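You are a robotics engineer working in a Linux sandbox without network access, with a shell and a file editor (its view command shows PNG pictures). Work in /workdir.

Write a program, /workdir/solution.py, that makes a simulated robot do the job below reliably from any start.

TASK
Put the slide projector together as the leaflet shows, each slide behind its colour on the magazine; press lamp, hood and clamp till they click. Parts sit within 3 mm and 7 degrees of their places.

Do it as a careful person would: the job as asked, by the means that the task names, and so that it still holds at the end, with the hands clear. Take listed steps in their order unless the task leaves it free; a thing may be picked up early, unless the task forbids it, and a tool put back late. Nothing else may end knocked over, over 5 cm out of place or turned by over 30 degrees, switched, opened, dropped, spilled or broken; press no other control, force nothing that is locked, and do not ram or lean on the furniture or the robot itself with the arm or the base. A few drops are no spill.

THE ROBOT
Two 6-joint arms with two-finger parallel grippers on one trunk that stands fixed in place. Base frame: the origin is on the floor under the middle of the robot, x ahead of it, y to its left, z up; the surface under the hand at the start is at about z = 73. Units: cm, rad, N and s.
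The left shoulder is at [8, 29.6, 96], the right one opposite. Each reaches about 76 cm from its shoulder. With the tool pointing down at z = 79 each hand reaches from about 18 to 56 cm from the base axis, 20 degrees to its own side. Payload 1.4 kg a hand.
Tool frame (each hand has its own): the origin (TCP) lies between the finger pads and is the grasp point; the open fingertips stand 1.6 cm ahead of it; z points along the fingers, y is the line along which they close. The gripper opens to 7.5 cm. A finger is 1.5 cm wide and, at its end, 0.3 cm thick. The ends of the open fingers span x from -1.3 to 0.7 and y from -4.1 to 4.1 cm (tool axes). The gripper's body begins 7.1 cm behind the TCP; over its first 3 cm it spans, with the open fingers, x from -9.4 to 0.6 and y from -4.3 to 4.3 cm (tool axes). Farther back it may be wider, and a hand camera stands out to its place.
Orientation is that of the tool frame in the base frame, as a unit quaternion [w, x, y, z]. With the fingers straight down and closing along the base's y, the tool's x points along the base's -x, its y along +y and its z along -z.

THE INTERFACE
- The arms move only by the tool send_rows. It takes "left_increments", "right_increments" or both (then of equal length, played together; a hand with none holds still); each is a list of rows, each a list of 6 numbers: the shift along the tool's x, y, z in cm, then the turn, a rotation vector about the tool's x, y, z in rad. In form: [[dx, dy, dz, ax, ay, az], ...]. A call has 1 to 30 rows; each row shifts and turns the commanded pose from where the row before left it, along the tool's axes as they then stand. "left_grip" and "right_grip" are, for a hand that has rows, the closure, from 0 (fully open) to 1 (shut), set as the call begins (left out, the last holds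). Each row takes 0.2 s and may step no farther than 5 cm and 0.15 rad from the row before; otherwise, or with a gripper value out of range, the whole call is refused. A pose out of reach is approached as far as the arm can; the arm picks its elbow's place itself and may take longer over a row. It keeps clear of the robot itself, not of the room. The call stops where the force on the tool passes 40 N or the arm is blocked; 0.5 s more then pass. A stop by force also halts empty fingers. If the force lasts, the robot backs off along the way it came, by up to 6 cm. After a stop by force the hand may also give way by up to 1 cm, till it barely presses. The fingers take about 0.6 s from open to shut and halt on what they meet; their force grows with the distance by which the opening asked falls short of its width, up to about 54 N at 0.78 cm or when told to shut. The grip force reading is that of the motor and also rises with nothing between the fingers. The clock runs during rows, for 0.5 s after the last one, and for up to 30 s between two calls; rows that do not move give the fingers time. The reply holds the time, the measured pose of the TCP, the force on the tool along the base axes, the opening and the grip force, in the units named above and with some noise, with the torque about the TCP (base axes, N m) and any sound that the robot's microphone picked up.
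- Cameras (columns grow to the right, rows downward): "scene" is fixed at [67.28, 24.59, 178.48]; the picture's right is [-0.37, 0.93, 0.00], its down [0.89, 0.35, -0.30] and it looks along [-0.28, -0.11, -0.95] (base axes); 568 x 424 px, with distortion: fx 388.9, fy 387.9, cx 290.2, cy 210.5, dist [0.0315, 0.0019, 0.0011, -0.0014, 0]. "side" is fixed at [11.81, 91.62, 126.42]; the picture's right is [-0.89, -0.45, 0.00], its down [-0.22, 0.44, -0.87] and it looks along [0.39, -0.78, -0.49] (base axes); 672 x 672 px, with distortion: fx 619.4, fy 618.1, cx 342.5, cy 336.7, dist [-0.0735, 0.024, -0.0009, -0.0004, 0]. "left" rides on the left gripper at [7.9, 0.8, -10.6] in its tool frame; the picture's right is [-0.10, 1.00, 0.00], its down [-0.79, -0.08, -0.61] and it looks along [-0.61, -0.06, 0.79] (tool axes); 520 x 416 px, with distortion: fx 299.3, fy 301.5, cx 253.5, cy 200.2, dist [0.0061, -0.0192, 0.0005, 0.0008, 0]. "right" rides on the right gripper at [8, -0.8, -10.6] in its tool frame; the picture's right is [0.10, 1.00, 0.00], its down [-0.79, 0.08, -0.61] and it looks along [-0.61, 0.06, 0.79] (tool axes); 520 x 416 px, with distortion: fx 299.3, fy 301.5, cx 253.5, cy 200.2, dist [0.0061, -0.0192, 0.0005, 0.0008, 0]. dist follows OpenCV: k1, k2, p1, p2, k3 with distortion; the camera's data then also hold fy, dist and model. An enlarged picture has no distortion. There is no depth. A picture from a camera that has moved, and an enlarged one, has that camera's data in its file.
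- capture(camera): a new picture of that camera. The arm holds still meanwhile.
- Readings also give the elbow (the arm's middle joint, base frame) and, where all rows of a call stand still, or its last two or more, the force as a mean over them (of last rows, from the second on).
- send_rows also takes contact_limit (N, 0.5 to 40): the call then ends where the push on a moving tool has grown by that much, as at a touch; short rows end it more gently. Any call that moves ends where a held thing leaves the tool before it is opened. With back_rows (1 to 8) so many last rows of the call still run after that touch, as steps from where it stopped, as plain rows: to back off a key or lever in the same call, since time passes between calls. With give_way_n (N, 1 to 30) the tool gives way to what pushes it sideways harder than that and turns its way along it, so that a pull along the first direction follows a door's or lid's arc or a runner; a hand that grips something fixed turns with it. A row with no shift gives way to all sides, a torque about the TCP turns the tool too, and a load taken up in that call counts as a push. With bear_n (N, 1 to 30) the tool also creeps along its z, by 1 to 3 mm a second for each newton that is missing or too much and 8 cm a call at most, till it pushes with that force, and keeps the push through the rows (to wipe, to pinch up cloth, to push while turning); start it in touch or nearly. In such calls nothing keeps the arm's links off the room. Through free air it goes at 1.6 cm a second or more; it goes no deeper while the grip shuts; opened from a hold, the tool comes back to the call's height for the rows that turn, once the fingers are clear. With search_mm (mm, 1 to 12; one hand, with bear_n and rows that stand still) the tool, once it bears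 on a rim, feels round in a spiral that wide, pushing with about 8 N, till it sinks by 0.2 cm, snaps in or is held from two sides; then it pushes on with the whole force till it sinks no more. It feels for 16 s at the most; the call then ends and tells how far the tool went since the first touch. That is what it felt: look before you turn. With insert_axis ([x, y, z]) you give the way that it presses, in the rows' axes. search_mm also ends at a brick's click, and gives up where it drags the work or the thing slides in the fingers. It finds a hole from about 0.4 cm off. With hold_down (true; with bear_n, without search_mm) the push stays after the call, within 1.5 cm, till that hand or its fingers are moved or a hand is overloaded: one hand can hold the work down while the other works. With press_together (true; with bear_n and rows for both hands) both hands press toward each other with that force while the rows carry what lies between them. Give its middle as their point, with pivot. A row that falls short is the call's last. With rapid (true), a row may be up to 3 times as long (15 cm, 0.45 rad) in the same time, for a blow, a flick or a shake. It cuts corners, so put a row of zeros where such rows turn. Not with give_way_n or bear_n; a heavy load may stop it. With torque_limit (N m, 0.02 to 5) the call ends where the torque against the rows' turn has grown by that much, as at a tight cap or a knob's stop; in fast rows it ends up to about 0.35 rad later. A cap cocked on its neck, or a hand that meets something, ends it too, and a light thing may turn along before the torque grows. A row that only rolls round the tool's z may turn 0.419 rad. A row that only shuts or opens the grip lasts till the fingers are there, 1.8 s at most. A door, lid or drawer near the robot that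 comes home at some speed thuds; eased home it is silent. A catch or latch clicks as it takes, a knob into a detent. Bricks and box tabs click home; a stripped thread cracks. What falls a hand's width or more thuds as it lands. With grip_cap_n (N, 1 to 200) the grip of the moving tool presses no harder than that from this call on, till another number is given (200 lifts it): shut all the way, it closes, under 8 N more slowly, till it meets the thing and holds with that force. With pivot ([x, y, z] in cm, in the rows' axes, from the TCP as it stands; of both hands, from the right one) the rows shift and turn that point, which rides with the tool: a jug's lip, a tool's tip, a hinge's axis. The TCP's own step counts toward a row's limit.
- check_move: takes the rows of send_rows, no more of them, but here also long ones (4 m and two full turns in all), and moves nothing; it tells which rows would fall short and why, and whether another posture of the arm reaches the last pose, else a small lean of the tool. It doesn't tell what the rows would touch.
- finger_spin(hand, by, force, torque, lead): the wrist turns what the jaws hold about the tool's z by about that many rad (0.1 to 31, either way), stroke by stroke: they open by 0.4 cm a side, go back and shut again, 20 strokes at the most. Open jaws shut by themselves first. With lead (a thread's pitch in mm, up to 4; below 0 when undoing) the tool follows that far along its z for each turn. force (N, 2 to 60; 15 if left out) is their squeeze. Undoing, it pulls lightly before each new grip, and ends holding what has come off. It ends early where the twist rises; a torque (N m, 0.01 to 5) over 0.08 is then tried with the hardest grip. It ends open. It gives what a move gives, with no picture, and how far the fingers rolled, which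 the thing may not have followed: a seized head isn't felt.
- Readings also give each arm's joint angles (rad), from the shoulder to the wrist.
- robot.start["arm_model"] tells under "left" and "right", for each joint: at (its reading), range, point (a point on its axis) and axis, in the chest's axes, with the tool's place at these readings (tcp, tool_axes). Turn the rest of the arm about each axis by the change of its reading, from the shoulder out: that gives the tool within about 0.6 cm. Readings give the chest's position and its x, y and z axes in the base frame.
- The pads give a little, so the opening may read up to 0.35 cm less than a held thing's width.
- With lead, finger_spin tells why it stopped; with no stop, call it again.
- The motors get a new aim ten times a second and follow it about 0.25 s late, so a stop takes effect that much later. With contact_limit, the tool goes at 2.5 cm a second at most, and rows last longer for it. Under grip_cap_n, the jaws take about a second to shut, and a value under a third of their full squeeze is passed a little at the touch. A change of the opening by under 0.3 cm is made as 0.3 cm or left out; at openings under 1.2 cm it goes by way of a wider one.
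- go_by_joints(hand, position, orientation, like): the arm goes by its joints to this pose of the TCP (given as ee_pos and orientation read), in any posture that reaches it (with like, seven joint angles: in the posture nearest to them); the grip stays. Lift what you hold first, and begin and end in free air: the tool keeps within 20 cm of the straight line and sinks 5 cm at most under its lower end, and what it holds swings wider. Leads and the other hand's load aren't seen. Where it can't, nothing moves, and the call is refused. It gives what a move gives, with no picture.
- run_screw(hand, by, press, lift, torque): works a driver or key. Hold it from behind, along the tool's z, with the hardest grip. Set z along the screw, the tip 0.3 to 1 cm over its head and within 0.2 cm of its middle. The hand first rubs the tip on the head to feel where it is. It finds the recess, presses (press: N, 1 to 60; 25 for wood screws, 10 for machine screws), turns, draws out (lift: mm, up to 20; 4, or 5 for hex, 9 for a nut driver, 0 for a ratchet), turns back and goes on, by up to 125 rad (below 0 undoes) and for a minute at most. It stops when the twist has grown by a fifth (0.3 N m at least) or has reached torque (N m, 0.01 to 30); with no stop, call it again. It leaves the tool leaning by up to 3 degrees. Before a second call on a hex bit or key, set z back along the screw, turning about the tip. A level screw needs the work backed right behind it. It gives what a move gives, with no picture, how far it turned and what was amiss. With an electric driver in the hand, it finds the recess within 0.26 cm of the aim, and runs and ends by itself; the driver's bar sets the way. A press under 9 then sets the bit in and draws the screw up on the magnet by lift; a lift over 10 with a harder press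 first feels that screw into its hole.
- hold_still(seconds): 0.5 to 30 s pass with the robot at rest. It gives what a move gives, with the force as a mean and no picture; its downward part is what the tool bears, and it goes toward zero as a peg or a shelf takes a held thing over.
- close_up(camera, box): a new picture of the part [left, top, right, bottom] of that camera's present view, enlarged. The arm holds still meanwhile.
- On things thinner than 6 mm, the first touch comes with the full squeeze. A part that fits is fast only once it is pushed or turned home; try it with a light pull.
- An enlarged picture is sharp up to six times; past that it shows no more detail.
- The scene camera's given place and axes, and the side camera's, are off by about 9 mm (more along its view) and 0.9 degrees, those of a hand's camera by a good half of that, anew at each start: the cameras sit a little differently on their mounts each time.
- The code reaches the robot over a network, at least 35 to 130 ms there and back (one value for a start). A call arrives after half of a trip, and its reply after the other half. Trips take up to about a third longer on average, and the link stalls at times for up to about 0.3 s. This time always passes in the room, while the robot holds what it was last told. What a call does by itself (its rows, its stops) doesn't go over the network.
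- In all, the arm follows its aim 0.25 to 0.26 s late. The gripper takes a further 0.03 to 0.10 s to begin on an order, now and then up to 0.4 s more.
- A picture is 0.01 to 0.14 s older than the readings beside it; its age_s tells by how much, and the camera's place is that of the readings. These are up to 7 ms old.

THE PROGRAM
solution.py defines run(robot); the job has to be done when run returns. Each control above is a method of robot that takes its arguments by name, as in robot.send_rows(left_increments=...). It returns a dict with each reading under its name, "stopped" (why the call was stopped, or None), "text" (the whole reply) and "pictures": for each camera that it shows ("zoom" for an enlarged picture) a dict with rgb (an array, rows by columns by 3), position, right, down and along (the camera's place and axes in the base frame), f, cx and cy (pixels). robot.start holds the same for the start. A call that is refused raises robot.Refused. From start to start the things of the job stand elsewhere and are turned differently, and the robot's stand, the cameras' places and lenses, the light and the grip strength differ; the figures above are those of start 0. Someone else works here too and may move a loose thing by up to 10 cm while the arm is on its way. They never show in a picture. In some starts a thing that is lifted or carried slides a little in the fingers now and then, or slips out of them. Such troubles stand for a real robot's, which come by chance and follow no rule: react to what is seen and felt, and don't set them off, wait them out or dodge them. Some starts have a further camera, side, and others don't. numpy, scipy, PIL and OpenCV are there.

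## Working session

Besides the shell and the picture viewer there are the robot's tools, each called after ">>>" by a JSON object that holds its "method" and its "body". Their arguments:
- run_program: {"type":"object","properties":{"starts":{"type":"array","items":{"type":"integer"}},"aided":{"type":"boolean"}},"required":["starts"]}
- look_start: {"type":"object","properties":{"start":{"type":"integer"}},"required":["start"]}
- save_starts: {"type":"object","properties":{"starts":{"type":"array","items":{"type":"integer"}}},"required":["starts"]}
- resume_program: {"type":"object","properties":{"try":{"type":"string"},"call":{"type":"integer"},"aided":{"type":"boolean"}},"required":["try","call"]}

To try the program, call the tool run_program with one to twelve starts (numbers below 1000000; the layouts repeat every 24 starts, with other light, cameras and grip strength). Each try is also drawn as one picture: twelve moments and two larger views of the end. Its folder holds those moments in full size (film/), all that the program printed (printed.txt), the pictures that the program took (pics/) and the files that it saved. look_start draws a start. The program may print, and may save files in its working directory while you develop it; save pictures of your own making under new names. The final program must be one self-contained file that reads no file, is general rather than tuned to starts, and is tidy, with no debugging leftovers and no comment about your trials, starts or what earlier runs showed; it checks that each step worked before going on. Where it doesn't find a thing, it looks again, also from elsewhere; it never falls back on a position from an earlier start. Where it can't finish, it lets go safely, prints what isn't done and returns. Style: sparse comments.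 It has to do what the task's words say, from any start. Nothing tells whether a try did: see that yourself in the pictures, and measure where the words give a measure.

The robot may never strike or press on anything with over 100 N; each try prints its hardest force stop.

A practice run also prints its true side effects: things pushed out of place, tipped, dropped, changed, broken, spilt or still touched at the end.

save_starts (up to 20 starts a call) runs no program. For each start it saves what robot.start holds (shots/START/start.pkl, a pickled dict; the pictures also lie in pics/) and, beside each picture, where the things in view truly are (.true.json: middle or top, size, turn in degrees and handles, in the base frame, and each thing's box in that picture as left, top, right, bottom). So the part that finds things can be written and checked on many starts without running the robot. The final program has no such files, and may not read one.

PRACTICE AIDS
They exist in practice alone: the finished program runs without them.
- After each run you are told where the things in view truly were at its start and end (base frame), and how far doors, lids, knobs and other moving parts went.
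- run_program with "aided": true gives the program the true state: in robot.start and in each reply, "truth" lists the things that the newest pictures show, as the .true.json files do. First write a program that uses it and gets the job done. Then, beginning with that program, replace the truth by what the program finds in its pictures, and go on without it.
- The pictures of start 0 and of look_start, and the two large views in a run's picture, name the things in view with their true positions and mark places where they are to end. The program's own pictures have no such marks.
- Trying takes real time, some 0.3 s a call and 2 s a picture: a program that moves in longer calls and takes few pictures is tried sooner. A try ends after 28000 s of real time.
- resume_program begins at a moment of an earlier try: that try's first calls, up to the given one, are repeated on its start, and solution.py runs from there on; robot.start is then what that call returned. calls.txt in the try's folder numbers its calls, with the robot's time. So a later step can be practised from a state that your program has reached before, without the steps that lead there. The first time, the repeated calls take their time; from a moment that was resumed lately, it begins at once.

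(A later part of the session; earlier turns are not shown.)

```bash
cd /workdir && cat src/act.py
```

```text
SIGHT = np.radians(29)
SAFE, CEILING = 1.4, TOP + 10.5
STICK = np.array([3.5, 6, -8, 4, 2.5, 2.5]) / 1000
PADS = (0, 0, 0.7)
STIFFNESS = np.array([80, 80, 80, 20, 10, 10]) * 100.0


class Trouble(Exception):
    """A step went otherwise than planned."""


class NoWay(Trouble):
    """An arm cannot get to a pose."""


class Misfit(Trouble):
    """A hand, or a part as it is held, does not get past something."""


class Shifted(Trouble):
    """A part has been seen elsewhere than the plan took it to be."""


class Missed(Trouble):
    """A view taken for another purpose does not show a thing where it should."""

    def __init__(self, thing):
        super().__init__(f'the {thing.name} is not where it was')
        self.thing = thing


class Lost(Missed):
    """A thing that was looked for is not there."""


class Stuck(Exception):
    """The job cannot go on."""


def between(A, B, share):
    return frame(A[:3, :3] @ rot(rotvec(A[:3, :3].T @ B[:3, :3]), share), A[:3, 3] + share * (B[:3, 3] - A[:3, 3]))


def apart(A, B):
    d = difference(A, B)
    return np.linalg.norm(d[:3]), np.linalg.norm(d[3:])


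def paced(poses, speed):
    """Evenly spaced poses along a chain, closer at both ends."""
    lengths = np.array([max(d, 28 * a) for d, a in map(apart, poses, poses[1:])]) + 1e-6
    marks, total = np.concatenate([[0], np.cumsum(lengths)]), lengths.sum()
    out, at = [], 0.0
    while at < total - 1e-9:
        at = min(at + min(speed, 0.8 + 0.5 * at, 0.5 + 0.4 * (total - at)), total)
        k = min(np.searchsorted(marks, at), len(lengths)) - 1
        out.append(between(poses[k], poses[k + 1], (at - marks[k]) / lengths[k]))
    return out


def shaken(arm, aims, sizes):
    """Aims with a slight wobble that keeps the joints from sticking."""
    phase = np.pi / 2 * (np.arange(len(aims))[:, None] + [0.5, 1.5, 1.5, 1.5, 0.5, 0.5])
    wobble = np.sign(np.sin(phase)) * STICK * np.reshape(sizes, (-1, 1))
    return [arm.kin.forward(q) for q in arm.kin.solve(np.array(aims))[0] + wobble]


def bent(arm, reading, force, point=PADS):
    """Where a force on a point of the tool takes the soft joints."""
    q = arm.kin.solve(reading)[0]
    axes, points, _ = arm.axes(q + arm.error[:6])
    levers = apply(arm.kin.forward(q + arm.error[:6]), point) - points
    return arm.kin.forward(q + np.cross(axes, levers) @ (force @ arm.stand[:3, :3]) / STIFFNESS)


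def pushing(arm, T, force, point=PADS):
    """The aim that makes a tool which is held at a pose push with a given force."""
    return bent(arm, arm.reading(T), force, point)


def aimed(arm, point, yaw, zenith, distance, pan):
    """A tool pose whose camera sees a point ahead of the fingers, off to one side if it is panned."""
    R = leaning(yaw + pan, zenith - SIGHT + abs(pan) / 4)
    return frame(R, point - R @ arm.mount[:3, 3] - distance * leaning(yaw, zenith)[:, 2])


def within_reach(arm, T):
    for _ in range(4):
        q, spare, _ = arm.solve(T)
        if spare < 0.5:
            T = raised(T, (0.55 - spare) * 1.2 * unit(arm.kin.base - apply(T, arm.kin.wrist)) * [1, 1, 0])
    return np.clip(arm.solve(T)[0], arm.kin.range[:, 0] + 0.03, arm.kin.range[:, 1] - 0.03)


def gap(A, B):
    return np.linalg.norm(A.reshape(-1, 1, 3) - B.reshape(-1, 3), axis=-1).min()


class Body:
    """Moves the arms clear of all that is known, and looks through the cameras."""

    def __init__(self, robot):
        self.robot, self.world = robot, World(robot.start)
        self.arms, self.clicks, self.barred = self.world.arms, 0, []

    def call(self, name, **arguments):
        try:
            reply = getattr(self.robot, name)(**arguments)
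        except self.robot.Refused as refusal:
            raise Trouble(f'a move was refused: {refusal}') from refusal
        for arm in self.arms:
            self.world.follow(arm, arm.take(reply))
        self.clicks += bool(re.search(r'heard:.*(snap|click)', reply['text']))
        return reply

    def send(self, arm, aims, opening=None, **options):
        """Commands poses, one a row, and keeps track of the last."""
        if opening is not None:
            options[arm.side + '_grip'] = float(np.clip(1 - opening / 7.5, 0, 1))
        for k in range(0, len(aims), 30):
            chain = [arm.aim, *aims[k:k + 30]]
            rows = [[*S[:3, 3].tolist(), *rotvec(S).tolist()] for S in (inv(A) @ B for A, B in zip(chain, chain[1:]))]
            reply = self.call('send_rows', **{arm.side + '_increments': rows}, **options)
            arm.aim, stopped, short = chain[-1], reply['stopped'], 'out of reach' in reply['text']
            if stopped or short:
                arm.aim, arm.rests = arm.read, 0
            if (load := self.load(arm)) and opening is None and arm.opening < 0.6 * arm.width:
                self.world.forget(load)
                raise Trouble(f'the {load.name} slipped out of the fingers')
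            if stopped:
                raise Trouble(f'the {arm.side} arm was stopped: {stopped}')
            if short:
                self.barred.append(aims[-1][:3, 3])
                raise NoWay(f'the {arm.side} arm fell short')

    def grip(self, arm, opening, **options):
        self.send(arm, [arm.aim] * 2, opening, **options)

    def move(self, arm, poses, speed=1.5, steady=False, lag=3.0, **options):
        """Moves through free air; a steady move ends in a dying wobble, and learns how far the tool rests off its aim, up to lag."""
        aims = paced([arm.aim, *map(arm.reading, poses)], speed)
        if steady:
            aims += shaken(arm, aims[-1:] * 13, [*np.linspace(1.9, 0.7, 12), 0])
        self.send(arm, aims, **options)
        off = np.inf if steady and np.linalg.norm(arm.force) > 8.5 else apart(arm.aim, arm.read)[0]
        if steady and off < lag:
            arm.rests = 1 + arm.rests * (off < 0.6)
            arm.aim = between(arm.aim, arm.read, max(1 / arm.rests, 0.3))
        elif off > 2.0:
            self.relax(arm)
            arm.aim, arm.rests = arm.read, 0
            raise Misfit(f'the {arm.side} arm was held up')

    def feel(self, arm, T):
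        """Moves slowly, wobbling, toward a pose that may lie beyond a touch."""
        aims = paced([arm.aim, arm.reading(T)], 0.18)
        self.send(arm, shaken(arm, aims + aims[-1:] * 4, [1.1] * len(aims) + [1.1, 1.1, 0.8, 0]))

    def bear(self, arm, T, force):
        """Pushes straight down, wobbling, so that a bevel can draw a part in."""
        aims = paced([arm.aim, pushing(arm, T, -force * EZ)], 0.3)
        self.send(arm, shaken(arm, aims + aims[-1:] * 8, [1.3] * (len(aims) + 6) + [0.8, 0]))

    def relax(self, arm):
        self.send(arm, paced([arm.aim, arm.read], 1.5))

    def load(self, arm):
        return next((t for t in self.world.things.values() if t.parent is arm), None)

    def outline(self, arm, opening):
        """Points on a hand and its load, with the room that each needs."""
        load, points, room = self.load(arm), hand_at(opening), np.minimum(ROOM, 0.7)
        skin = apply(load.local, load.model.skin(0.8)) if load else np.zeros((0, 3))
        return np.vstack([points, skin]), np.concatenate([room, np.zeros(len(skin))])

    def room(self, arm, poses, opening):
        return clearance(np.array(poses), *self.outline(arm, opening), self.world.scene([self.load(arm)]), NEAR)

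    def clear_above(self, arm, T, opening):
        """Poses from T up to where there is room enough to travel."""
        poses = [arm.true(within_reach(arm, raised(T, h * EZ))) if h else T for h in np.arange(0, 17, 1.5)]
        low = np.array([apply(P, self.outline(arm, opening)[0])[:, 2].min() for P in poses])
        return poses[:np.argmax(np.minimum(self.room(arm, poses, opening), SAFE + 0.2) + 0.1 * np.minimum(low, CEILING)) + 1]

    def route(self, arm, end, opening):
        """Joint angles along the lowest arch to a pose that leaves room all the way."""
        q0, q1 = arm.q, arm.solve(end)[0]
        count = int(max(np.abs(q1 - q0).max() / 0.08, apart(arm.pose, end)[0] / 2)) + 2
        line = [arm.true(q) for q in np.linspace(q0, q1, count)]
        low, high = sorted((line[0][2, 3], line[-1][2, 3]))
        ends, best = self.room(arm, [line[0], line[-1]], opening), None
        for level in (low, high, *(high + np.array([2, 4, 7, 10, 14, 20]))):
            heights = lambda T: np.arange(T[2, 3], level, 1.5)
            poses = [(line[0], z) for z in heights(line[0])] + [(T, max(T[2, 3], level)) for T in line] + [(line[-1], z) for z in heights(line[-1])[::-1]]
            way = [within_reach(arm, raised(T, (z - T[2, 3]) * EZ)) for T, z in poses]
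            room = self.room(arm, [arm.true(q) for q in way], opening)
            short = (np.minimum(SAFE, np.minimum(*[e + 0.3 * np.arange(len(way))[::s] for e, s in zip(ends - 0.25, (1, -1))])) - room).max()
            if best is None or short < best[0]:
                best = short, way
            if short <= 0:
                break
        if best[0] > SAFE - 0.3:
            raise NoWay(f'the {arm.side} arm has no free way')
        return best[1]

    def other(self, arm):
        return self.arms[arm is self.arms[0]]

    def travel(self, arm, end, opening=None, berth=16):
        """Goes to a pose over all that is in the way; the other arm is parked if it would come nearer than the berth."""
        width = arm.opening if opening is None else opening
        way, other = self.route(arm, end, max(width, arm.opening)), self.other(arm)
        if gap(np.array([arm.skeleton(q) for q in way[::2] + way[-1:]]), other.skeleton(other.q)) < berth:
            self.park(other)
        self.move(arm, [*map(arm.true, way[1:-1]), end], 2.5 if self.load(arm) else 3.9, opening=opening)

    def park(self, arm):
        side = np.sign(arm.kin.base[1])
        T = frame(leaning(0), [42, 33 * side, 90]) if self.load(arm) else frame(leaning(1.3 * side, 0.25), [14, 60 * side, 101])
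        if apart(arm.pose, T)[0] > 6:
            self.move(arm, [arm.true(q) for q in self.route(arm, T, arm.opening)[1:]], 3.9)

    def visit(self, arm, T, cost, berth=16):
        """Takes an empty hand to a vantage; tells whether it got there."""
        with suppress(NoWay):
            if np.isfinite(cost):
                self.travel(arm, T, 7.5, berth)
                return True
        return False

    def zoom(self, camera, corner, size):
        return self.robot.close_up(camera=camera, box=[int(v) for v in (*corner, *(corner + size))])['pictures']['zoom']

    def picture(self, arm, corner, size):
        picture = self.zoom(arm.side, corner, size)
        self.world.follow(arm, pose_of(picture) @ inv(arm.mount))
        return View(picture, arm.camera.pose)

    def look(self, arm, point, radius):
        """A picture by a hand's camera that takes in a ball about a point."""
        lens, Q = arm.lens, apply(inv(arm.camera.pose), point)
        half = lens['size'] / 2 * np.clip(2 * radius * lens['f'] / Q[2] / lens['size'][1], 0.2, 0.8)
        middle = np.clip(Q[:2] / Q[2] * lens['f'] + [lens['cx'], lens['cy']], half, lens['size'] * [1, 0.81] - half)
        return self.picture(arm, middle - half, 2 * half)

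    def sees(self, arm, point):
        Q = apply(inv(arm.camera.pose), point)
        return 8 < Q[2] < 70 and abs(Q[0]) < 0.65 * Q[2] and -0.45 < Q[1] / Q[2] < 0.35

    def vantage(self, arm, point, distances, zeniths, extra, pans=(0,)):
        """The handiest pose from which a hand's camera sees a point, and its cost."""
        yaws = heading(arm, point) + np.radians(np.arange(-90, 91, 15))
        ways = np.array(list(product(yaws, np.radians([*zeniths, 64, 73]), [*distances, 58], pans)))
        T = np.array([aimed(arm, point, *way) for way in ways])
        cost = ease(arm, T, 0) + (np.abs(ways[:, 1:]) > [1.1, 55, 0]) @ [1.5, 1.5, 0.3] + 0.01 * np.linalg.norm(T[:, :3, 3] - arm.pose[:3, 3], axis=1)
        cost += sum(2.0 * (np.linalg.norm(T[:, :3, 3] - P, axis=1) < 8) for P in self.barred)
        k = np.flatnonzero(np.isfinite(cost))
        if len(k):
            cost[k] += np.where(self.room(arm, T[k], 7.5) > SAFE, [extra(apply(P, arm.mount[:3, 3]), P) for P in T[k]], np.inf)
        return T[cost.argmin()], cost.min()

    def go_and_see(self, *wishes):
        """Sends the empty hand with the best vantage there; returns its arm if it arrives."""
        T, cost, arm = min(((*self.vantage(arm, *wishes), arm) for arm in self.arms if not self.load(arm)), key=lambda choice: choice[1])
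        return arm if self.visit(arm, T, cost) else None

    def overview(self):
        """The whole table in one sharp picture from the camera overhead."""
        for arm in self.arms:
            self.park(arm)
        wide = self.robot.capture(camera='scene')['pictures']['scene']
        view = View(wide, self.world.overhead.pose)
        table = np.array([[x, y, TOP + 1] for x in np.arange(24, 86, 2.0) for y in np.arange(-58, 72, 2.0)])
        uv = view.project(table)
        uv = uv[view.holds(uv, 0)]
        size = (view.size * view.f / np.median(view.depth(table)) / 9.5).astype(int)
        spaced = lambda values, k: np.clip(np.linspace(values.min(), values.max() - size[k], int(np.ptp(values) / (size[k] - 3)) + 1), 0, view.size[k] - size[k]).astype(int)
        corners = [(x, y) for y in spaced(uv[:, 1], 1) for x in spaced(uv[(uv[:, 1] >= y) & (uv[:, 1] <= y + size[1]), 0], 0)]
        return Survey(View(stitch(wide, [self.zoom('scene', corner, size) for corner in corners]), view.pose))

    def find_fingers(self, arm):
        """Learns how the camera sits on the hand from the open fingers."""
        world, view = self.world, self.picture(arm, arm.lens['size'] * [0.25, 0.31], 0.48 * arm.lens['size'])
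        result = fit(view, finger_model(round(arm.opening, 2)), arm.pose, 2 * world.filter.doubt(world.seen_from(arm.camera, arm)) + BLUR)
        if result.support > 0.45:
            world.absorb(view, arm.camera, arm, result)
        return result.support > 0.45

    def get_bearings(self, arm):
        """Learns the errors of an arm afresh from views of the projector and of the tray on its side."""
        world = self.world
        world.unlearn(arm)
        known = arm.opening > 7 and self.find_fingers(arm)
        trays = sorted((t for t in world.things.values() if 'tray' in t.name), key=lambda t: reach_to(arm, t.centre))
        for thing, swing in [(world['projector'], 0), (world['projector'], 60), *[(tray, -45) for tray in trays[:1]]]:
            wish = heading(arm, thing.centre) - np.sign(arm.kin.base[1]) * np.radians(swing)
            T, cost = self.vantage(arm, thing.centre, [33], (30, 40, 50), lambda eye, T: 2 * abs(wrap(np.arctan2(-T[1, 0], -T[0, 0]) - wish)))
            if self.visit(arm, T, cost):
                known = known or self.find_fingers(arm)
                if not swing:
                    self.inspect_from_above(thing)
                world.observe(self.look(arm, thing.centre, 16), arm.camera)

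    def inspect(self, arm, thing, point=None):
        view = self.look(arm, thing.centre if point is None else point, min(thing.model.radius, 11) + 3.5)
        return self.world.observe(view, arm.camera, thing)

    def inspect_from_above(self, thing):
        wide = View(self.robot.start['pictures']['scene'], self.world.overhead.pose)
        size = wide.size * 30 * wide.f / wide.depth(thing.centre) / wide.size[1]
        corner = np.clip(wide.project(thing.centre) - size / 2, 0, wide.size - size)
        return self.world.observe(View(self.zoom('scene', corner, size), wide.pose), self.world.overhead, thing)

    def hidden(self, eye, targets, scene):
        return (cast(eye, unit(targets - eye), scene)[0] < np.linalg.norm(targets - eye, axis=1) - 0.7).mean()

    def views_of(self, thing):
        """Fits of a thing: from where the hands are, from other sides, and from overhead."""
        eyes = []
        for arm in sorted(self.arms, key=lambda arm: np.linalg.norm(arm.pose[:3, 3] - thing.centre)):
            if self.sees(arm, thing.centre):
                eyes.append(arm.camera.pose[:3, 3])
                yield self.inspect(arm, thing)
        for _ in range(3):
            targets, scene = apply(thing.pose, thing.model.skin(2.0)), self.world.scene([thing])
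            cost = lambda eye, T: 3 * self.hidden(eye, targets, scene) + sum(max(unit(eye - thing.centre) @ unit(e - thing.centre), 0) ** 6 for e in eyes)
            if arm := self.go_and_see(thing.centre, (22, 32, 45), (20, 35, 50), cost):
                eyes.append(arm.camera.pose[:3, 3])
                yield self.inspect(arm, thing)
        yield self.inspect_from_above(thing)

    def search(self, name, spots=()):
        """Looks for a thing with the hands' cameras: where it was last seen, and then at some spots."""
        hint = self.world.last_seen.get(name, np.array([50, 0, TOP]))
        for point in [np.array([*hint[:2], TOP])] * 2 + sorted(spots, key=lambda P: np.linalg.norm(P - hint)):
            fresh = lambda eye, T: 2 * (gap(eye, np.array([arm.camera.pose[:3, 3] for arm in self.arms])) < 15)
            if arm := self.go_and_see(point, (30, 38), (10, 25, 40), fresh):
                view = self.look(arm, point, 16)
                self.world.observe(view, arm.camera)
                survey = Survey(view)
                for model, pose in self.world.scene(hands=True):
                    if not any(model is MODELS[tray] for tray in ('optics tray', 'slide tray')):
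                        survey.take(model, pose, 0 if model is MODELS['projector'] else -1)
                if self.world.discover(survey, arm.camera, name, 0.45):
                    return True
        return False
```

```bash
cd /workdir && sed -n 1,290p src/job.py
```

```text
class Seat:
    """Where a part belongs on its holder, the heights at which to stop and look, where to press it and how much it may be rocked."""

    def __init__(self, holder, place, stops, catch=None, rock=0.27):
        self.holder, self.pose, self.stops, self.catch, self.rock = holder, shift(place), stops, catch, rock


def plate_seat(slot_name):
    return Seat('projector', (SLOTS[slot_name][0], AXIS_Y, AXIS_Z), (2.5,))


SEATS = {
    'lamp': Seat('projector', (SOCKET_X, AXIS_Y, DECK), (1.9,), catch=(0, 0, 6.0)),
    'mirror': plate_seat('mirror'), 'condenser 1': plate_seat('rear'), 'condenser 2': plate_seat('front'), 'filter': plate_seat('filter'),
    'hood': Seat('projector', (HOOD_X, AXIS_Y, DECK), (6.6, 1.2), catch=(0, 0, 8.56)),
    'lens': Seat('projector', (CRADLE_X + LENS_OFFSET, AXIS_Y, AXIS_Z), (2.4,)),
    'clamp': Seat('projector', (CRADLE_X, AXIS_Y, 5.32), (2.6,), catch=(0, 0, 3.68), rock=0.11),
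    'magazine': Seat('projector', (*WELL, DECK), (1.2,))}
UNDER_HOOD = list(SEATS)[:5]
WEIGHTS = {'hood': 1.3, 'lens': 1.0, 'magazine': 0.5, 'lamp': 0.3}
PRESSES = [(6, 0), (11, 0), (15, 0), (19, 0.2), (22, 0.2), (22, 0.5), (26, 0.2), (26, 0.5), (22, 0.75), (22, 1), (30, 0.2), (30, 0.75)]
GRIP, TRIES = 30, 22
SEARCH = [*[(0, 0)] * 3, *circle(0.13, n=4)[[0, 2, 1, 3]], (0, 0), *circle(0.25, n=6)[[1, 4, 2, 5, 0, 3]]]


class Hands(Body):
    """Takes parts, sets them in and presses them home."""

    def __init__(self, robot):
        super().__init__(robot)
        self.failed, self.vain, self.heeded, self.shoves, self.firm, self.eyed = [], [], set(), 0, True, None

    def post_witness(self, worker, point, poses, line, shunned=()):
        """Sets the other hand where its camera sees a point along some line; returns that arm if it could."""
        arm, world = self.other(worker), self.world
        busy = np.array([worker.skeleton(q) for q in [worker.q, *worker.solve(np.array(poses))[0]]])
        scene = [(finger_model(round(worker.opening, 2)), poses[-1]), *world.scene([self.load(worker)])]
        targets = point + np.array(list(product((-1.5, 1.5), (-1.5, 1.5), (0, 1.5))))
        way = lambda eye: unit((point - eye) * [1, 1, 0])

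        def cost(eye, T):
            path = np.linspace(arm.solve(T)[0], arm.q, 5, False)
            near = gap(arm.skeleton(path[0]), busy)
            if near < 15 or any(gap(arm.skeleton(q), busy[0]) < 14 for q in path[1:]):
                return np.inf
            hidden, aslant = self.hidden(eye, targets, [(finger_model(7.5), T), *scene]), 1 - (way(eye) @ unit(line * [1, 1, 0])) ** 2
            return 3 * hidden + 2 * aslant + 0.3 * max(19 - near, 0) + 0.5 * (apart(T, arm.pose)[0] > 12) + sum(3 * (way(eye) @ way(e)) ** 6 for e in shunned)

        T, least = self.vantage(arm, point, (28, 38, 50), (40, 55), cost, (0, 0.5, -0.5))
        if self.sees(arm, point) and cost(arm.camera.pose[:3, 3], arm.pose) < least + 0.3:
            return arm
        return arm if self.visit(arm, T, least, 0) else None

    def heed(self, thing):
        """Raises, once for each, if the last view missed some large thing other than this one."""
        for other in set(self.world.missed) - self.heeded - {thing}:
            self.heeded.add(other)
            raise Missed(other)

    def heed_jump(self, thing, before):
        """Raises, once, if a long part has just been seen far from where it was, so that it is sought as a whole."""
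        if thing.kind in LONG and thing not in self.heeded and apart(thing.pose, before)[0] > 1.2:
            self.heeded.add(thing)
            raise Missed(thing)

    def approach(self, thing, plan):
        """Brings a hand over a thing and plans again on what it sees there, shunning grasps that have failed."""
        grasps = grasps_of(thing.kind)
        bias = np.zeros((2, len(grasps.poses)))
        for name, a, T in self.failed:
            bias[a] += 1.5 * (name == thing.name) * (np.abs(grasps.poses - T)[:, :3] < [0.4, 0.4, 0.4, 1.0]).all((1, 2))
        move = plan(bias)
        if self.eyed == (self.arms[move.a], self.world.looks) and np.isfinite(move.cost):
            return move
        for _ in range(3):
            arm, before = self.arms[move.a] if np.isfinite(move.cost) else None, thing.pose
            if arm:
                bias[move.a, move.g] -= 0.5
                self.hover(thing, move)
            if not any(f.good or (f.fair and (n or thing.parent)) for n, f in enumerate(islice(self.views_of(thing), 2))):
                raise Lost(thing)
            self.heed_jump(thing, before)
            move = plan(bias)
            if np.isfinite(move.cost) and self.arms[move.a] is arm:
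                return move
            if not np.isfinite(move.cost) and not arm:
                break
        raise Trouble(f'there is no way to take the {thing.name}')

    def hover(self, thing, move):
        """Brings a hand to the top of its way down to a grasp; returns that way."""
        arm, (T, opening) = self.arms[move.a], move.first.tool(move.a, move.g)
        way = self.clear_above(arm, raised(T, BACK_OFF * way_out(T)), opening)[::-1]
        self.failed.append((thing.name, move.a, move.first.grasps.poses[move.g]))
        distance, angle = apart(arm.pose, way[0])
        if distance > 2 or angle > 0.15:
            self.travel(arm, way[0], max(opening, 4.0))
        self.failed.pop()
        return way

    def close_on(self, thing, move, force):
        """Goes down on a thing and shuts the fingers; returns the tool's pose in the thing's frame."""
        arm, station = self.arms[move.a], move.first
        (T, opening), width = station.tool(move.a, move.g), station.grasps.widths[move.g]
        way, skew, before = way_out(T), station.skews[station.best[move.a, move.g]], thing.pose
        down = self.hover(thing, move)
        self.failed.append((thing.name, move.a, station.grasps.poses[move.g]))
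        self.move(arm, [*down, raised(T, 2.8 * way)], steady=True, opening=opening)
        result = self.inspect(arm, thing)
        if result.count > 60 and result.support < 0.25:
            raise Lost(thing)
        self.heed(thing)
        self.heed_jump(thing, before)
        change = thing.pose @ inv(before)
        if thing.kind in ROUND:
            change = shift(thing.centre) @ frame(Rot.align_vectors(*[P[:3, :3] @ ROUND[thing.kind] for P in (thing.pose, before)])[0].as_matrix()) @ shift(-apply(before, thing.model.centre))
        if apart(change @ T, T)[0] > 1.2:
            self.eyed = arm, self.world.looks
            raise Shifted(f'the {thing.name} has moved')
        T = change @ T
        self.move(arm, [raised(T, 2.2 * way), T], 0.4, steady=True, lag=0.6)
        if apart(arm.pose, T)[0] > 0.22:
            self.move(arm, [T], steady=True, lag=0.6)
        if apart(arm.pose, T)[0] > 0.45:
            raise Trouble(f'the fingers met something at the {thing.name}')
        if (apply(T, HULL)[:, 2] - self.world.level(T[:3, 3])).min() < (0.3 if thing.kind in LABELS else 0.15):
            self.feel(arm, raised(T, -0.3 * EZ))
        self.grip(arm, 0, grip_cap_n=force)
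        for _ in range(3):
            if skew and arm.opening > width + 0.1:
                self.grip(arm, min(arm.opening + 0.6, 7.5))
                self.grip(arm, 0)
        if not -0.5 < arm.opening - width < (0.04 if thing.parent and width < 1 else min(0.3 + 2 * abs(skew), 1.5)) or arm.opening < 0.5 * width:
            self.grip(arm, min(max(opening, arm.opening + 0.6), 7.5))
            raise Trouble(f'the fingers did not close on the {thing.name}')
        self.failed.pop()
        off = inv(arm.pose) @ T
        return station.grasps.poses[move.g] @ inv(shift(off[0, 3], 0, off[2, 3]) @ turn(EY, rotvec(off)[1]))

    def pick(self, thing, move):
        """Takes and lifts a part; tells whether it lies square in the fingers."""
        arm, skew = self.arms[move.a], move.first.skews[move.first.best[move.a, move.g]]
        grasp, holder = self.close_on(thing, move, GRIP), thing.parent
        self.world.taken_from[thing.name] = thing.pose
        pose, excess = arm.pose @ inv(grasp), max(arm.opening + 0.05 - move.first.grasps.widths[move.g], 0)
        tips, rest = apply(arm.pose, [0, 0, 0.7]), np.clip(excess / 2.2, 0, abs(skew))
        pose = shift(tips) @ turn(EZ, -np.sign(skew) * rest) @ shift(-tips) @ pose
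        cov = both(arm.pose) @ spread([0.1, 0.03, 0.1], [1.2, 2, 1.2]) @ both(arm.pose).T + spread([0.3, 0.3, 0.1], [2, 2, 2 + 30 * rest]) * bool(skew)
        self.world.put(thing.name, pose, carry(tips, pose[:3, 3]) @ cov @ carry(tips, pose[:3, 3]).T, arm)
        arm.width, arm.aim, start = arm.opening, bent(arm, arm.aim, -WEIGHTS.get(thing.kind, 0) * EZ), arm.pose
        self.move(arm, [raised(start, 2.2 * EZ)], 0.8)
        if holder and holder not in self.heeded:
            if self.world.measure(self.look(arm, thing.centre, 9), arm.camera, holder).false:
                self.heeded.add(holder)
                self.move(arm, [start], 0.4)
                self.open_and_leave(arm, thing, holder)
                raise Trouble(f'the {thing.name} takes the {holder.name} along')
        self.move(arm, self.clear_above(arm, arm.pose, arm.opening))
        return excess < 0.3

    def shove(self, thing, stroke):
        """Pushes or draws a part along with the fingertips, till they slide off it at the most; it then has to be found anew."""
        arm, (T, opening), last = self.arms[stroke.a], stroke.first.tool(stroke.a, 0), unit(stroke.way[-1] - stroke.way[-2])
        self.move(arm, [*self.hover(thing, stroke), raised(T, 0.8 * bool(stroke.force) * EZ)], steady=True, opening=opening)
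        for way in stroke.way:
            self.send(arm, paced([arm.aim, pushing(arm, raised(T, way), stroke.force * (0.4 * way.any() * last - EZ))], 0.45))
            if arm.pose[2, 3] < T[2, 3] - 0.9:
                break
        self.relax(arm)
        thing.local, T = stroke.second.pose, raised(arm.pose, (T[2, 3] + 1 - arm.pose[2, 3]) * EZ if stroke.force else -1.5 * last)
        self.move(arm, [T, *self.clear_above(arm, arm.true(within_reach(arm, raised(T, 4 * EZ))), opening)], 0.8)
        self.world.forget(thing)

    def set_in(self, arm, thing, move, slack):
        """Lowers a held part into a station under the eye of both cameras, feeling about if it meets a rim."""
        world, station, holder = self.world, move.second, move.second.holder
        pose, inverted = station.poses[station.best[move.a, move.g]], thing.inverted
        relative = inv(holder.pose) @ pose if holder else pose
        target = lambda: holder.pose @ relative if holder else relative
        tool = lambda height, aside=(0, 0): raised(target(), [*aside, height]) @ inv(thing.local)
        height = lambda: thing.pose[2, 3] - target()[2, 3]
        stage = self.clear_above(arm, tool(station.stops[0] + 1), arm.opening)
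        self.travel(arm, stage[-1])
        post = lambda *shunned: self.post_witness(arm, apply(target(), thing.model.centre) + station.stops[-1] * EZ, stage[::-1] + [tool(0)], tool(0)[:3, 1], shunned)
        witness = post()

        def watch():
            since = world.looks
            unseen = lambda: holder and max(t.seen for t in (holder, *world.riders(holder.parent or holder))) <= since
            for eye in (arm, witness) if witness else (arm,):
                self.inspect(eye, thing, (thing.centre + apply(target(), thing.model.centre)) / 2)
                if eye is arm:
                    self.heed(thing)
            if not witness or unseen():
                self.inspect_from_above(thing)
            if unseen():
                self.firm &= holder not in self.heeded
                self.heeded.add(holder)
                raise Missed(holder)
            if thing.inverted != inverted:
                raise Shifted(f'the {thing.name} is the other way up')
            if clearance(tool(0.2), hand_at(arm.opening), TIGHT - 0.2, world.scene([thing]))[0] < 0 or arm.solve(tool(0))[1] < 0:
                raise Shifted(f'the {thing.name} has slid in the fingers')
            if not holder and clearance(raised(target(), 0.7 * EZ), thing.model.skin(0.8), 0.25, world.scene([thing]))[0] < 0:
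                raise Shifted(f'the place for the {thing.name} is no longer free')

        def sink(rim, floor, aside):
            step = np.clip(arm.read[2, 3] - pushing(arm, arm.pose, -4 * EZ)[2, 3], 0.9, 1.5)
            while True:
                self.feel(arm, tool(max(rim - step, floor - 0.5), aside))
                if floor + slack < height() > rim - step + 0.4:
                    self.bear(arm, tool(height(), aside), 5.0)
                if height() < floor + slack or height() > rim - 0.25:
                    return height() < floor + slack
                rim = height()

        watch()
        self.move(arm, self.clear_above(arm, tool(station.stops[0] + 1), arm.opening)[::-1], 2.0)
        for stop, floor in zip(station.stops, [*station.stops[1:], 0]):
            for n, aside in enumerate(SEARCH if holder else SEARCH[:1]):
                self.move(arm, [raised(arm.pose, max(stop - height(), 0) * EZ), tool(stop, aside)], 0.8, steady=True)
                if n in (2, 7):
                    world.filter.loosen(thing, world.upset(thing))
                    watch()
                    witness = post(self.other(arm).camera.pose[:3, 3])
                watch()
                for _ in range(3):
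                    if np.linalg.norm((thing.pose @ inv(thing.local) - tool(stop, aside))[:2, 3]) > (0.09 if holder else 0.3):
                        self.move(arm, [tool(stop, aside)], steady=True)
                if sink(stop - 0.5, floor, aside) or not holder:
                    break
            else:
                raise Misfit(f'the {thing.name} does not go in')
        return target()

    def open_and_leave(self, arm, thing=None, holder=None):
        arm.aim = bent(arm, arm.aim, WEIGHTS.get(thing and thing.kind, 0) * EZ)
        self.relax(arm)
        self.grip(arm, min(arm.opening + 0.1 + 2 * DROP_GAP, 7.5))
        if thing:
            lever = carry(thing.centre, thing.pose[:3, 3])
            self.world.hand_over(thing, holder, lever @ spread(0.1, 2) @ lever.T)
        T = raised(arm.pose, BACK_OFF * way_out(arm.pose))
        self.feel(arm, raised(arm.pose, 1.8 * way_out(arm.pose)))
        self.move(arm, self.clear_above(arm, T, arm.opening))

    def press(self, thing, seat):
        """Presses a part home with shut fingertips, harder and harder and against the way that it leans; tells whether it clicked."""
        world, clicks = self.world, self.clicks
        point = lambda: apply(world[seat.holder].pose @ seat.pose, seat.catch)
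        lean = lambda: apply(thing.pose, seat.catch) - point()
        T = np.array([on_tips(np.zeros(3), [heading(arm, point())], np.arange(0, 53, 7.5), range(-105, 106, 15)) for arm in self.arms])
        cost = np.array([ease(arm, raised(P, point()), 3) + 2 * np.arccos(-0.999 * P[:, 2, 2]) + 0.01 * gap(arm.pose[:3, 3], point()) for arm, P in zip(self.arms, T)])
        cost[clearance(raised(T, point() + 0.3 * EZ), hand_at(0), ROOM, world.scene([thing])).reshape(2, -1) <= 0] = np.inf
        if not np.isfinite(cost.min()):
            raise Trouble(f'there is no way to press the {thing.name}')
        a, k = cheapest(cost + sum(0.8 * (np.abs(T - tried).max((2, 3)) < 0.5) for tried in self.vain))
        arm, tips, slant, push = self.arms[a], inv(T[a, k])[:3, 3], np.zeros(3), np.zeros(3)
        tool = lambda height: raised(T[a, k], point() + lean() * [0.5, 0.5, 1] - T[a, k, :3, 2] * [0.5, 0.5, 0] + height * EZ)
        self.vain.append(T[a, k])
        self.travel(arm, self.clear_above(arm, tool(2), 3.0)[-1], 3.0)
        witness = self.post_witness(arm, point(), [tool(0)], world[seat.holder].pose[:3, 1])
        self.inspect(arm, thing)
        self.move(arm, [tool(2), tool(0.7)], steady=True, opening=0)
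        self.inspect(arm, thing)
        self.move(arm, [tool(0.6)], steady=True)
        with suppress(Trouble):
            self.feel(arm, tool(0))
            for force, share in PRESSES:
                wanting = np.clip(push + arm.force, -5, 5) * [0.35, 0.35, 0.8] * push.any()
                aim, push = bent(arm, arm.aim, force * (slant - EZ) - push + wanting, tips), force * (slant - EZ)
                ring = [bent(arm, aim, way, tips) for way in lift(circle(force * share * seat.rock, n=12), 0)]
                aims = paced([arm.aim, aim, *ring, ring[0], aim], 0.5)
                self.send(arm, aims + shaken(arm, [aim] * 5, [1.2, 1.2, 1.2, 0.8, 0]))
                world.filter.loosen(thing, spread([0.02, 0.02, 0.1], [2.5, 2.5, 0]))
                if self.clicks > clicks or arm.force[2] > 35 or np.linalg.norm((apply(arm.pose, tips) - point())[:2]) > 1.1:
                    break
                if witness and self.inspect(witness, thing).fair:
                    slant = np.clip(slant - 0.25 * lean() * [1, 1, 0], -0.25, 0.25)
        self.relax(arm)
        self.move(arm, [raised(arm.pose, EZ), *self.clear_above(arm, tool(3), 3.0)], opening=3.0)
        return self.clicks > clicks

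    def withdraw(self, arm):
        """Takes a hand up and out of whatever it is near."""
        with suppress(Trouble):
            if self.room(arm, [arm.pose], arm.opening)[0] < SAFE:
                way = 2.5 * EZ if self.load(arm) else BACK_OFF * way_out(arm.pose)
```

```bash
cd /workdir && sed -n 290,545p src/job.py
```

```text
                way = 2.5 * EZ if self.load(arm) else BACK_OFF * way_out(arm.pose)
                self.relax(arm)
                self.move(arm, self.clear_above(arm, arm.true(within_reach(arm, raised(arm.pose, way))), arm.opening), 0.8)


class Job(Hands):
    """Works through the leaflet's steps, checking each."""

    def __init__(self, robot):
        super().__init__(robot)
        self.seats, self.done, self.clicked, self.pulls = dict(SEATS), set(), set(), 0

    def survey(self):
        self.world.take_stock(self.overview(), self.done)

    def keep_bearings(self, doubtful):
        """Learns an arm's errors anew if in doubt, or when its camera keeps seeing large things where they should not be."""
        for arm in self.arms:
            if (doubtful or arm.camera.surprises > 2.8) and not self.load(arm):
                self.survey()
                self.get_bearings(arm)

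    def locate(self, name):
        world = self.world
        if name not in world.things:
            self.survey()
        if name not in world.things and not self.search(name, lift(np.array(list(product((34, 50, 66), range(-40, 61, 20)))), TOP)):
            raise Stuck(f'the {name} is nowhere to be seen')
        return world[name]

    def goal(self, thing):
        seat = self.seats[thing.name]
        holder = self.world[seat.holder]
        poses = [holder.pose @ seat.pose @ S for S in ALIKE[thing.kind]]
        if thing.kind in LABELS:
            extra = [0.5 * (S[0, 0] < 0) + 25 * ((S[2, 2] < 0) != thing.inverted) for S in ALIKE[thing.kind]]
        elif thing.kind in ('mirror', 'filter'):
            extra = [0.5 * (S[0, 0] < 0) + 3 * (S[2, 2] < 0.5) * (thing.pose[2, 2] > 0.9) for S in ALIKE[thing.kind]]
        else:
            extra = [0.1 * apart(T, thing.pose)[1] for T in poses]
        return Station(thing.kind, poses, DROP_GAP, extra, holder, seat.stops)

    def bring_near(self, hardness):
        """Pulls the projector by its gate to where the hands can work on it."""
        world, projector = self.world, self.world['projector']
        step = plan_pull(world, self.done, hardness) if self.pulls < 4 or np.isinf(hardness()) else None
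        if step is None:
            return
        self.pulls += 1
        end = projector.pose[:3, 3] + step
        move = self.approach(projector, lambda bias: plan_haul(world, step, bias))
        if np.linalg.norm(projector.pose[:3, 3] + step - end) > 1:
            return
        arm = self.arms[move.a]
        self.close_on(projector, move, 50)
        # Pulled off its middle, the projector turns in the fingers; the wrist turns against that.
        start, force = arm.pose, 10.0
        way = np.array([*step, 0, 0, -0.004 * np.cross(start[:3, 3] - projector.centre, step)[2]])
        with suppress(Trouble):
            self.send(arm, paced([arm.aim, *[pushing(arm, moved(start, s * way), force * unit(step)) for s in np.linspace(0, 1, 6)]], 0.7))
            while (rest := (step - (arm.pose - start)[:3, 3]) @ unit(step)) > 0.8 and force < 32 and -arm.force @ unit(step) < 22:
                force += np.clip(2.5 * rest, 1.5, 5)
                self.send(arm, paced([arm.aim, pushing(arm, moved(start, way), force * unit(step))], 0.7))
        projector.local, slipped = raised(projector.pose, (arm.pose - start)[:3, 3] * [1, 1, 0]), arm.opening < 0.4
        world.filter.loosen(projector, spread([0.6, 0.6, 0], [0, 0, 4]))
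        self.open_and_leave(arm)
        if slipped or sum(f.good for f in islice(self.views_of(projector), 2)) < 2:
            self.survey()

    def deliver(self, thing):
        """Takes a held part to its seat, or to a rest from which it can be taken better."""
        self.inspect(thing.parent, thing)
        arm, seat, goal = thing.parent, self.seats[thing.name], self.goal(thing)
        move = plan_place(self.world, thing, goal, self.firm)
        if not np.isfinite(move.cost):
            raise Stuck(f'there is no way to put the {thing.name} down')
        clicks = self.clicks
        pose = self.set_in(arm, thing, move, 0.7 if seat.catch and move.second is goal else 0.3)
        self.open_and_leave(arm, thing, move.second.holder)
        if move.second.holder:
            lever = carry(apply(pose, thing.model.centre), pose[:3, 3])
            play = spread([0.06, 0.06, 0.2 if seat.catch else 0.06], 1.5) if move.second is goal else spread([0.2, 0.2, 0.06], 5)
            self.world.put(thing.name, pose, lever @ play @ lever.T, move.second.holder)
        if self.clicks > clicks and move.second is goal:
            self.clicked.add(thing.name)

    def misfit(self, thing):
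        """How far a part is from its seat: sideways and in height in cm, and in angle."""
        seat = self.seats[thing.name]
        goal = self.world[seat.holder].pose @ seat.pose
        off = thing.centre - apply(goal, thing.model.centre)
        angle = min(apart(thing.pose, goal @ S)[1] for S in ALIKE[thing.kind])
        if thing.kind in ROUND:
            angle = np.arccos(np.clip((thing.pose[:3, :3] @ ROUND[thing.kind]) @ goal[:3, :3] @ ROUND[thing.kind], -1, 1))
        return np.array([np.linalg.norm(off[:2]), abs(off[2]), np.degrees(angle)])

    def in_seat(self, thing, proud=0.0):
        """Looks at a part until two views show it in its seat, or all the views there are have been tried."""
        within = lambda: (self.misfit(thing) < [0.3, 0.3 + proud, 1.8 if proud and thing.kind == 'hood' else 7]).all()
        if self.misfit(thing)[0] > 1.0:
            return False
        votes = 0
        for result in self.views_of(thing):
            votes += 1 if result.fair else -int(result.count > 100)
            if votes >= 2 and within():
                return True
        if votes < 1:
            raise Lost(thing)
        return within()

    def secure(self, thing):
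        """Tells whether a part sits as it should, pressing it home if it has a catch."""
        seat = self.seats[thing.name]
        for _ in range(2):
            if seat.catch and thing.name not in self.clicked:
                if not self.in_seat(thing, 0.6):
                    return False
                if self.press(thing, seat):
                    self.clicked.add(thing.name)
        return (not seat.catch or thing.name in self.clicked) and self.in_seat(thing)

    def advance(self, name):
        """One step toward seating a part; true once it has been seen in its seat."""
        thing = self.locate(name)
        if not isinstance(thing.parent, Arm):
            if self.secure(thing):
                if not thing.parent:
                    self.world.hand_over(thing, self.world[self.seats[name].holder], BLUR)
                return True
            for load in filter(None, map(self.load, self.arms)):
                self.firm = False
                self.deliver(load)
            plan = lambda bias: plan_pick(self.world, thing, self.goal(thing), bias, self.shoves)
            self.bring_near(lambda: plan(0).cost)
            move = self.approach(thing, plan)
            if isinstance(move, Stroke):
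                self.shoves += 1
                return self.shove(thing, move)
            self.clicked.discard(name)
            self.firm = self.pick(thing, move)
        self.deliver(thing)
        return False

    def attempt(self, step, doubtful=False):
        """Takes a step and recovers from what goes wrong; tells whether the step reported success."""
        try:
            self.keep_bearings(doubtful)
            return step()
        except Trouble as trouble:
            print(trouble)
            self.recover(trouble)
            return False

    def fit_parts(self):
        """Fits, in the leaflet's order, each part that has not been seen in its seat or has been missed there since."""
        tries = Counter()
        while name := next((name for name in self.seats if name not in self.done), None):
            if not tries[name]:
                self.vain, self.heeded, self.shoves = [], set(), 0
            tries[name] += 1
            if tries[name] > TRIES:
                raise Stuck(f'the {name} could not be fitted')
            if tries[name] % 5 == 0:
                self.done.discard(self.seats[name].holder)
            if self.attempt(lambda: self.advance(name), tries[name] % 8 == 0):
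                self.done.add(name)

    def recover(self, trouble):
        for arm in self.arms:
            self.withdraw(arm)
        if isinstance(trouble, Missed):
            self.done.discard(trouble.thing.name)
        if isinstance(trouble, Lost) and (thing := trouble.thing).name != 'projector':
            self.world.forget(thing)
            with suppress(Trouble):
                if thing.parent or self.world.on_deck(thing.centre) or not self.search(thing.name):
                    self.world.refuted.append((thing.name, thing.centre))
        elif isinstance(trouble, (Misfit, NoWay)) and any(map(self.load, self.arms)):
            self.firm = False
        elif not isinstance(trouble, Shifted):
            with suppress(Trouble):
                self.survey()

    def read_labels(self, strict):
        """Gives each slide the slot behind the label of its colour; if strict, doubts the magazine's place unless all colours are there."""
        magazine, costs = self.world['magazine'], np.zeros((len(SLIDE_SLOTS), len(LABELS)))
        spots = lambda xs, z: apply(magazine.pose, [[(x + d, -2.85, z + d) for d in (-0.2, 0, 0.2)] for x in xs])
        expected = np.array([SHADES[PAINTS[c]] - SHADES[PAINTS['beige']] for c in LABELS])
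        eyes, read = [], np.zeros(len(SLIDE_SLOTS), bool)
        for _ in range(4):
            labels, scene = spots(SLIDE_SLOTS, 1.6), self.world.scene()
            cost = lambda eye, T: 4 * (unit(eye - labels[3, 1]) @ magazine.pose[:3, 1]) + 4 * self.hidden(eye, labels[:, 1], scene) + sum(gap(eye, e) < 10 for e in eyes)
            if not (arm := self.go_and_see(labels[3, 1], (22, 32, 45), (35, 50, 60), cost)):
                continue
            view = self.look(arm, labels[3, 1], 8)
            eyes.append(view.eye)
            if self.world.observe(view, arm.camera, magazine).good:
                colour = lambda P: np.median(shades(sample(view.rgb, view.project(P))), -2)
                seen = colour(spots(SLIDE_SLOTS, 1.6)) - colour(apply(magazine.pose, [(x, -2.85, 1.6) for x in SLIDE_SLOTS[1:] - 0.75]))
                clear = np.array([not self.hidden(view.eye, P, self.world.scene(hands=True)) for P in spots(SLIDE_SLOTS, 1.6)])
                costs += clear[:, None] * np.linalg.norm((seen[:, None] - expected) * [0.5, 1, 1], axis=2)
                read |= clear
            slots, colours = linear_sum_assignment(costs)
            if read.all() and (colours == costs.argmin(1)).all():
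                break
        if read.sum() < len(read) - 1:
            raise Trouble('the labels are not all in sight')
        if strict and (colours != costs.argmin(1))[read].any():
            raise Lost(magazine)
        self.seats |= {LABELS[c]: Seat('magazine', (SLIDE_SLOTS[k], 0, 2.875), (2.7,)) for k, c in zip(slots, colours)}
        return True

    def assemble(self):
        self.locate('projector')
        for arm in self.arms:
            with suppress(Trouble):
                self.get_bearings(arm)
        for strict in (True, False, False, False):
            self.fit_parts()
            if self.attempt(lambda: self.read_labels(strict)):
                break
        else:
            raise Stuck('the labels cannot be read')
        self.fit_parts()
        for name in list(self.seats)[len(UNDER_HOOD):]:
            self.done.remove(name)
            self.fit_parts()

    def finish(self):
        """Puts down whatever is still held and takes the hands away."""
        for arm in self.arms:
            if thing := self.load(arm):
                with suppress(Trouble):
                    move = plan_rest(self.world, thing)
                    if np.isfinite(move.cost):
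                        self.set_in(arm, thing, move, 0.3)
                with suppress(Trouble):
                    drop = apply(thing.pose, thing.model.points)[:, 2].min() - self.world.level(thing.centre)
                    self.move(arm, [raised(arm.pose, -max(drop, 0.1) * EZ)], 0.5, contact_limit=8)
                with suppress(Trouble):
                    self.open_and_leave(arm, thing)
            self.withdraw(arm)
            with suppress(Trouble):
                self.park(arm)


def run(robot):
    job = Job(robot)
    try:
        job.assemble()
    except (Stuck, Trouble) as reason:
        print(reason)
    finally:
        job.finish()
        left = [name for name in (*SEATS, *LABELS) if name not in job.done]
        print('Not done: ' + ', '.join(left) if left else 'The projector is put together.')
```

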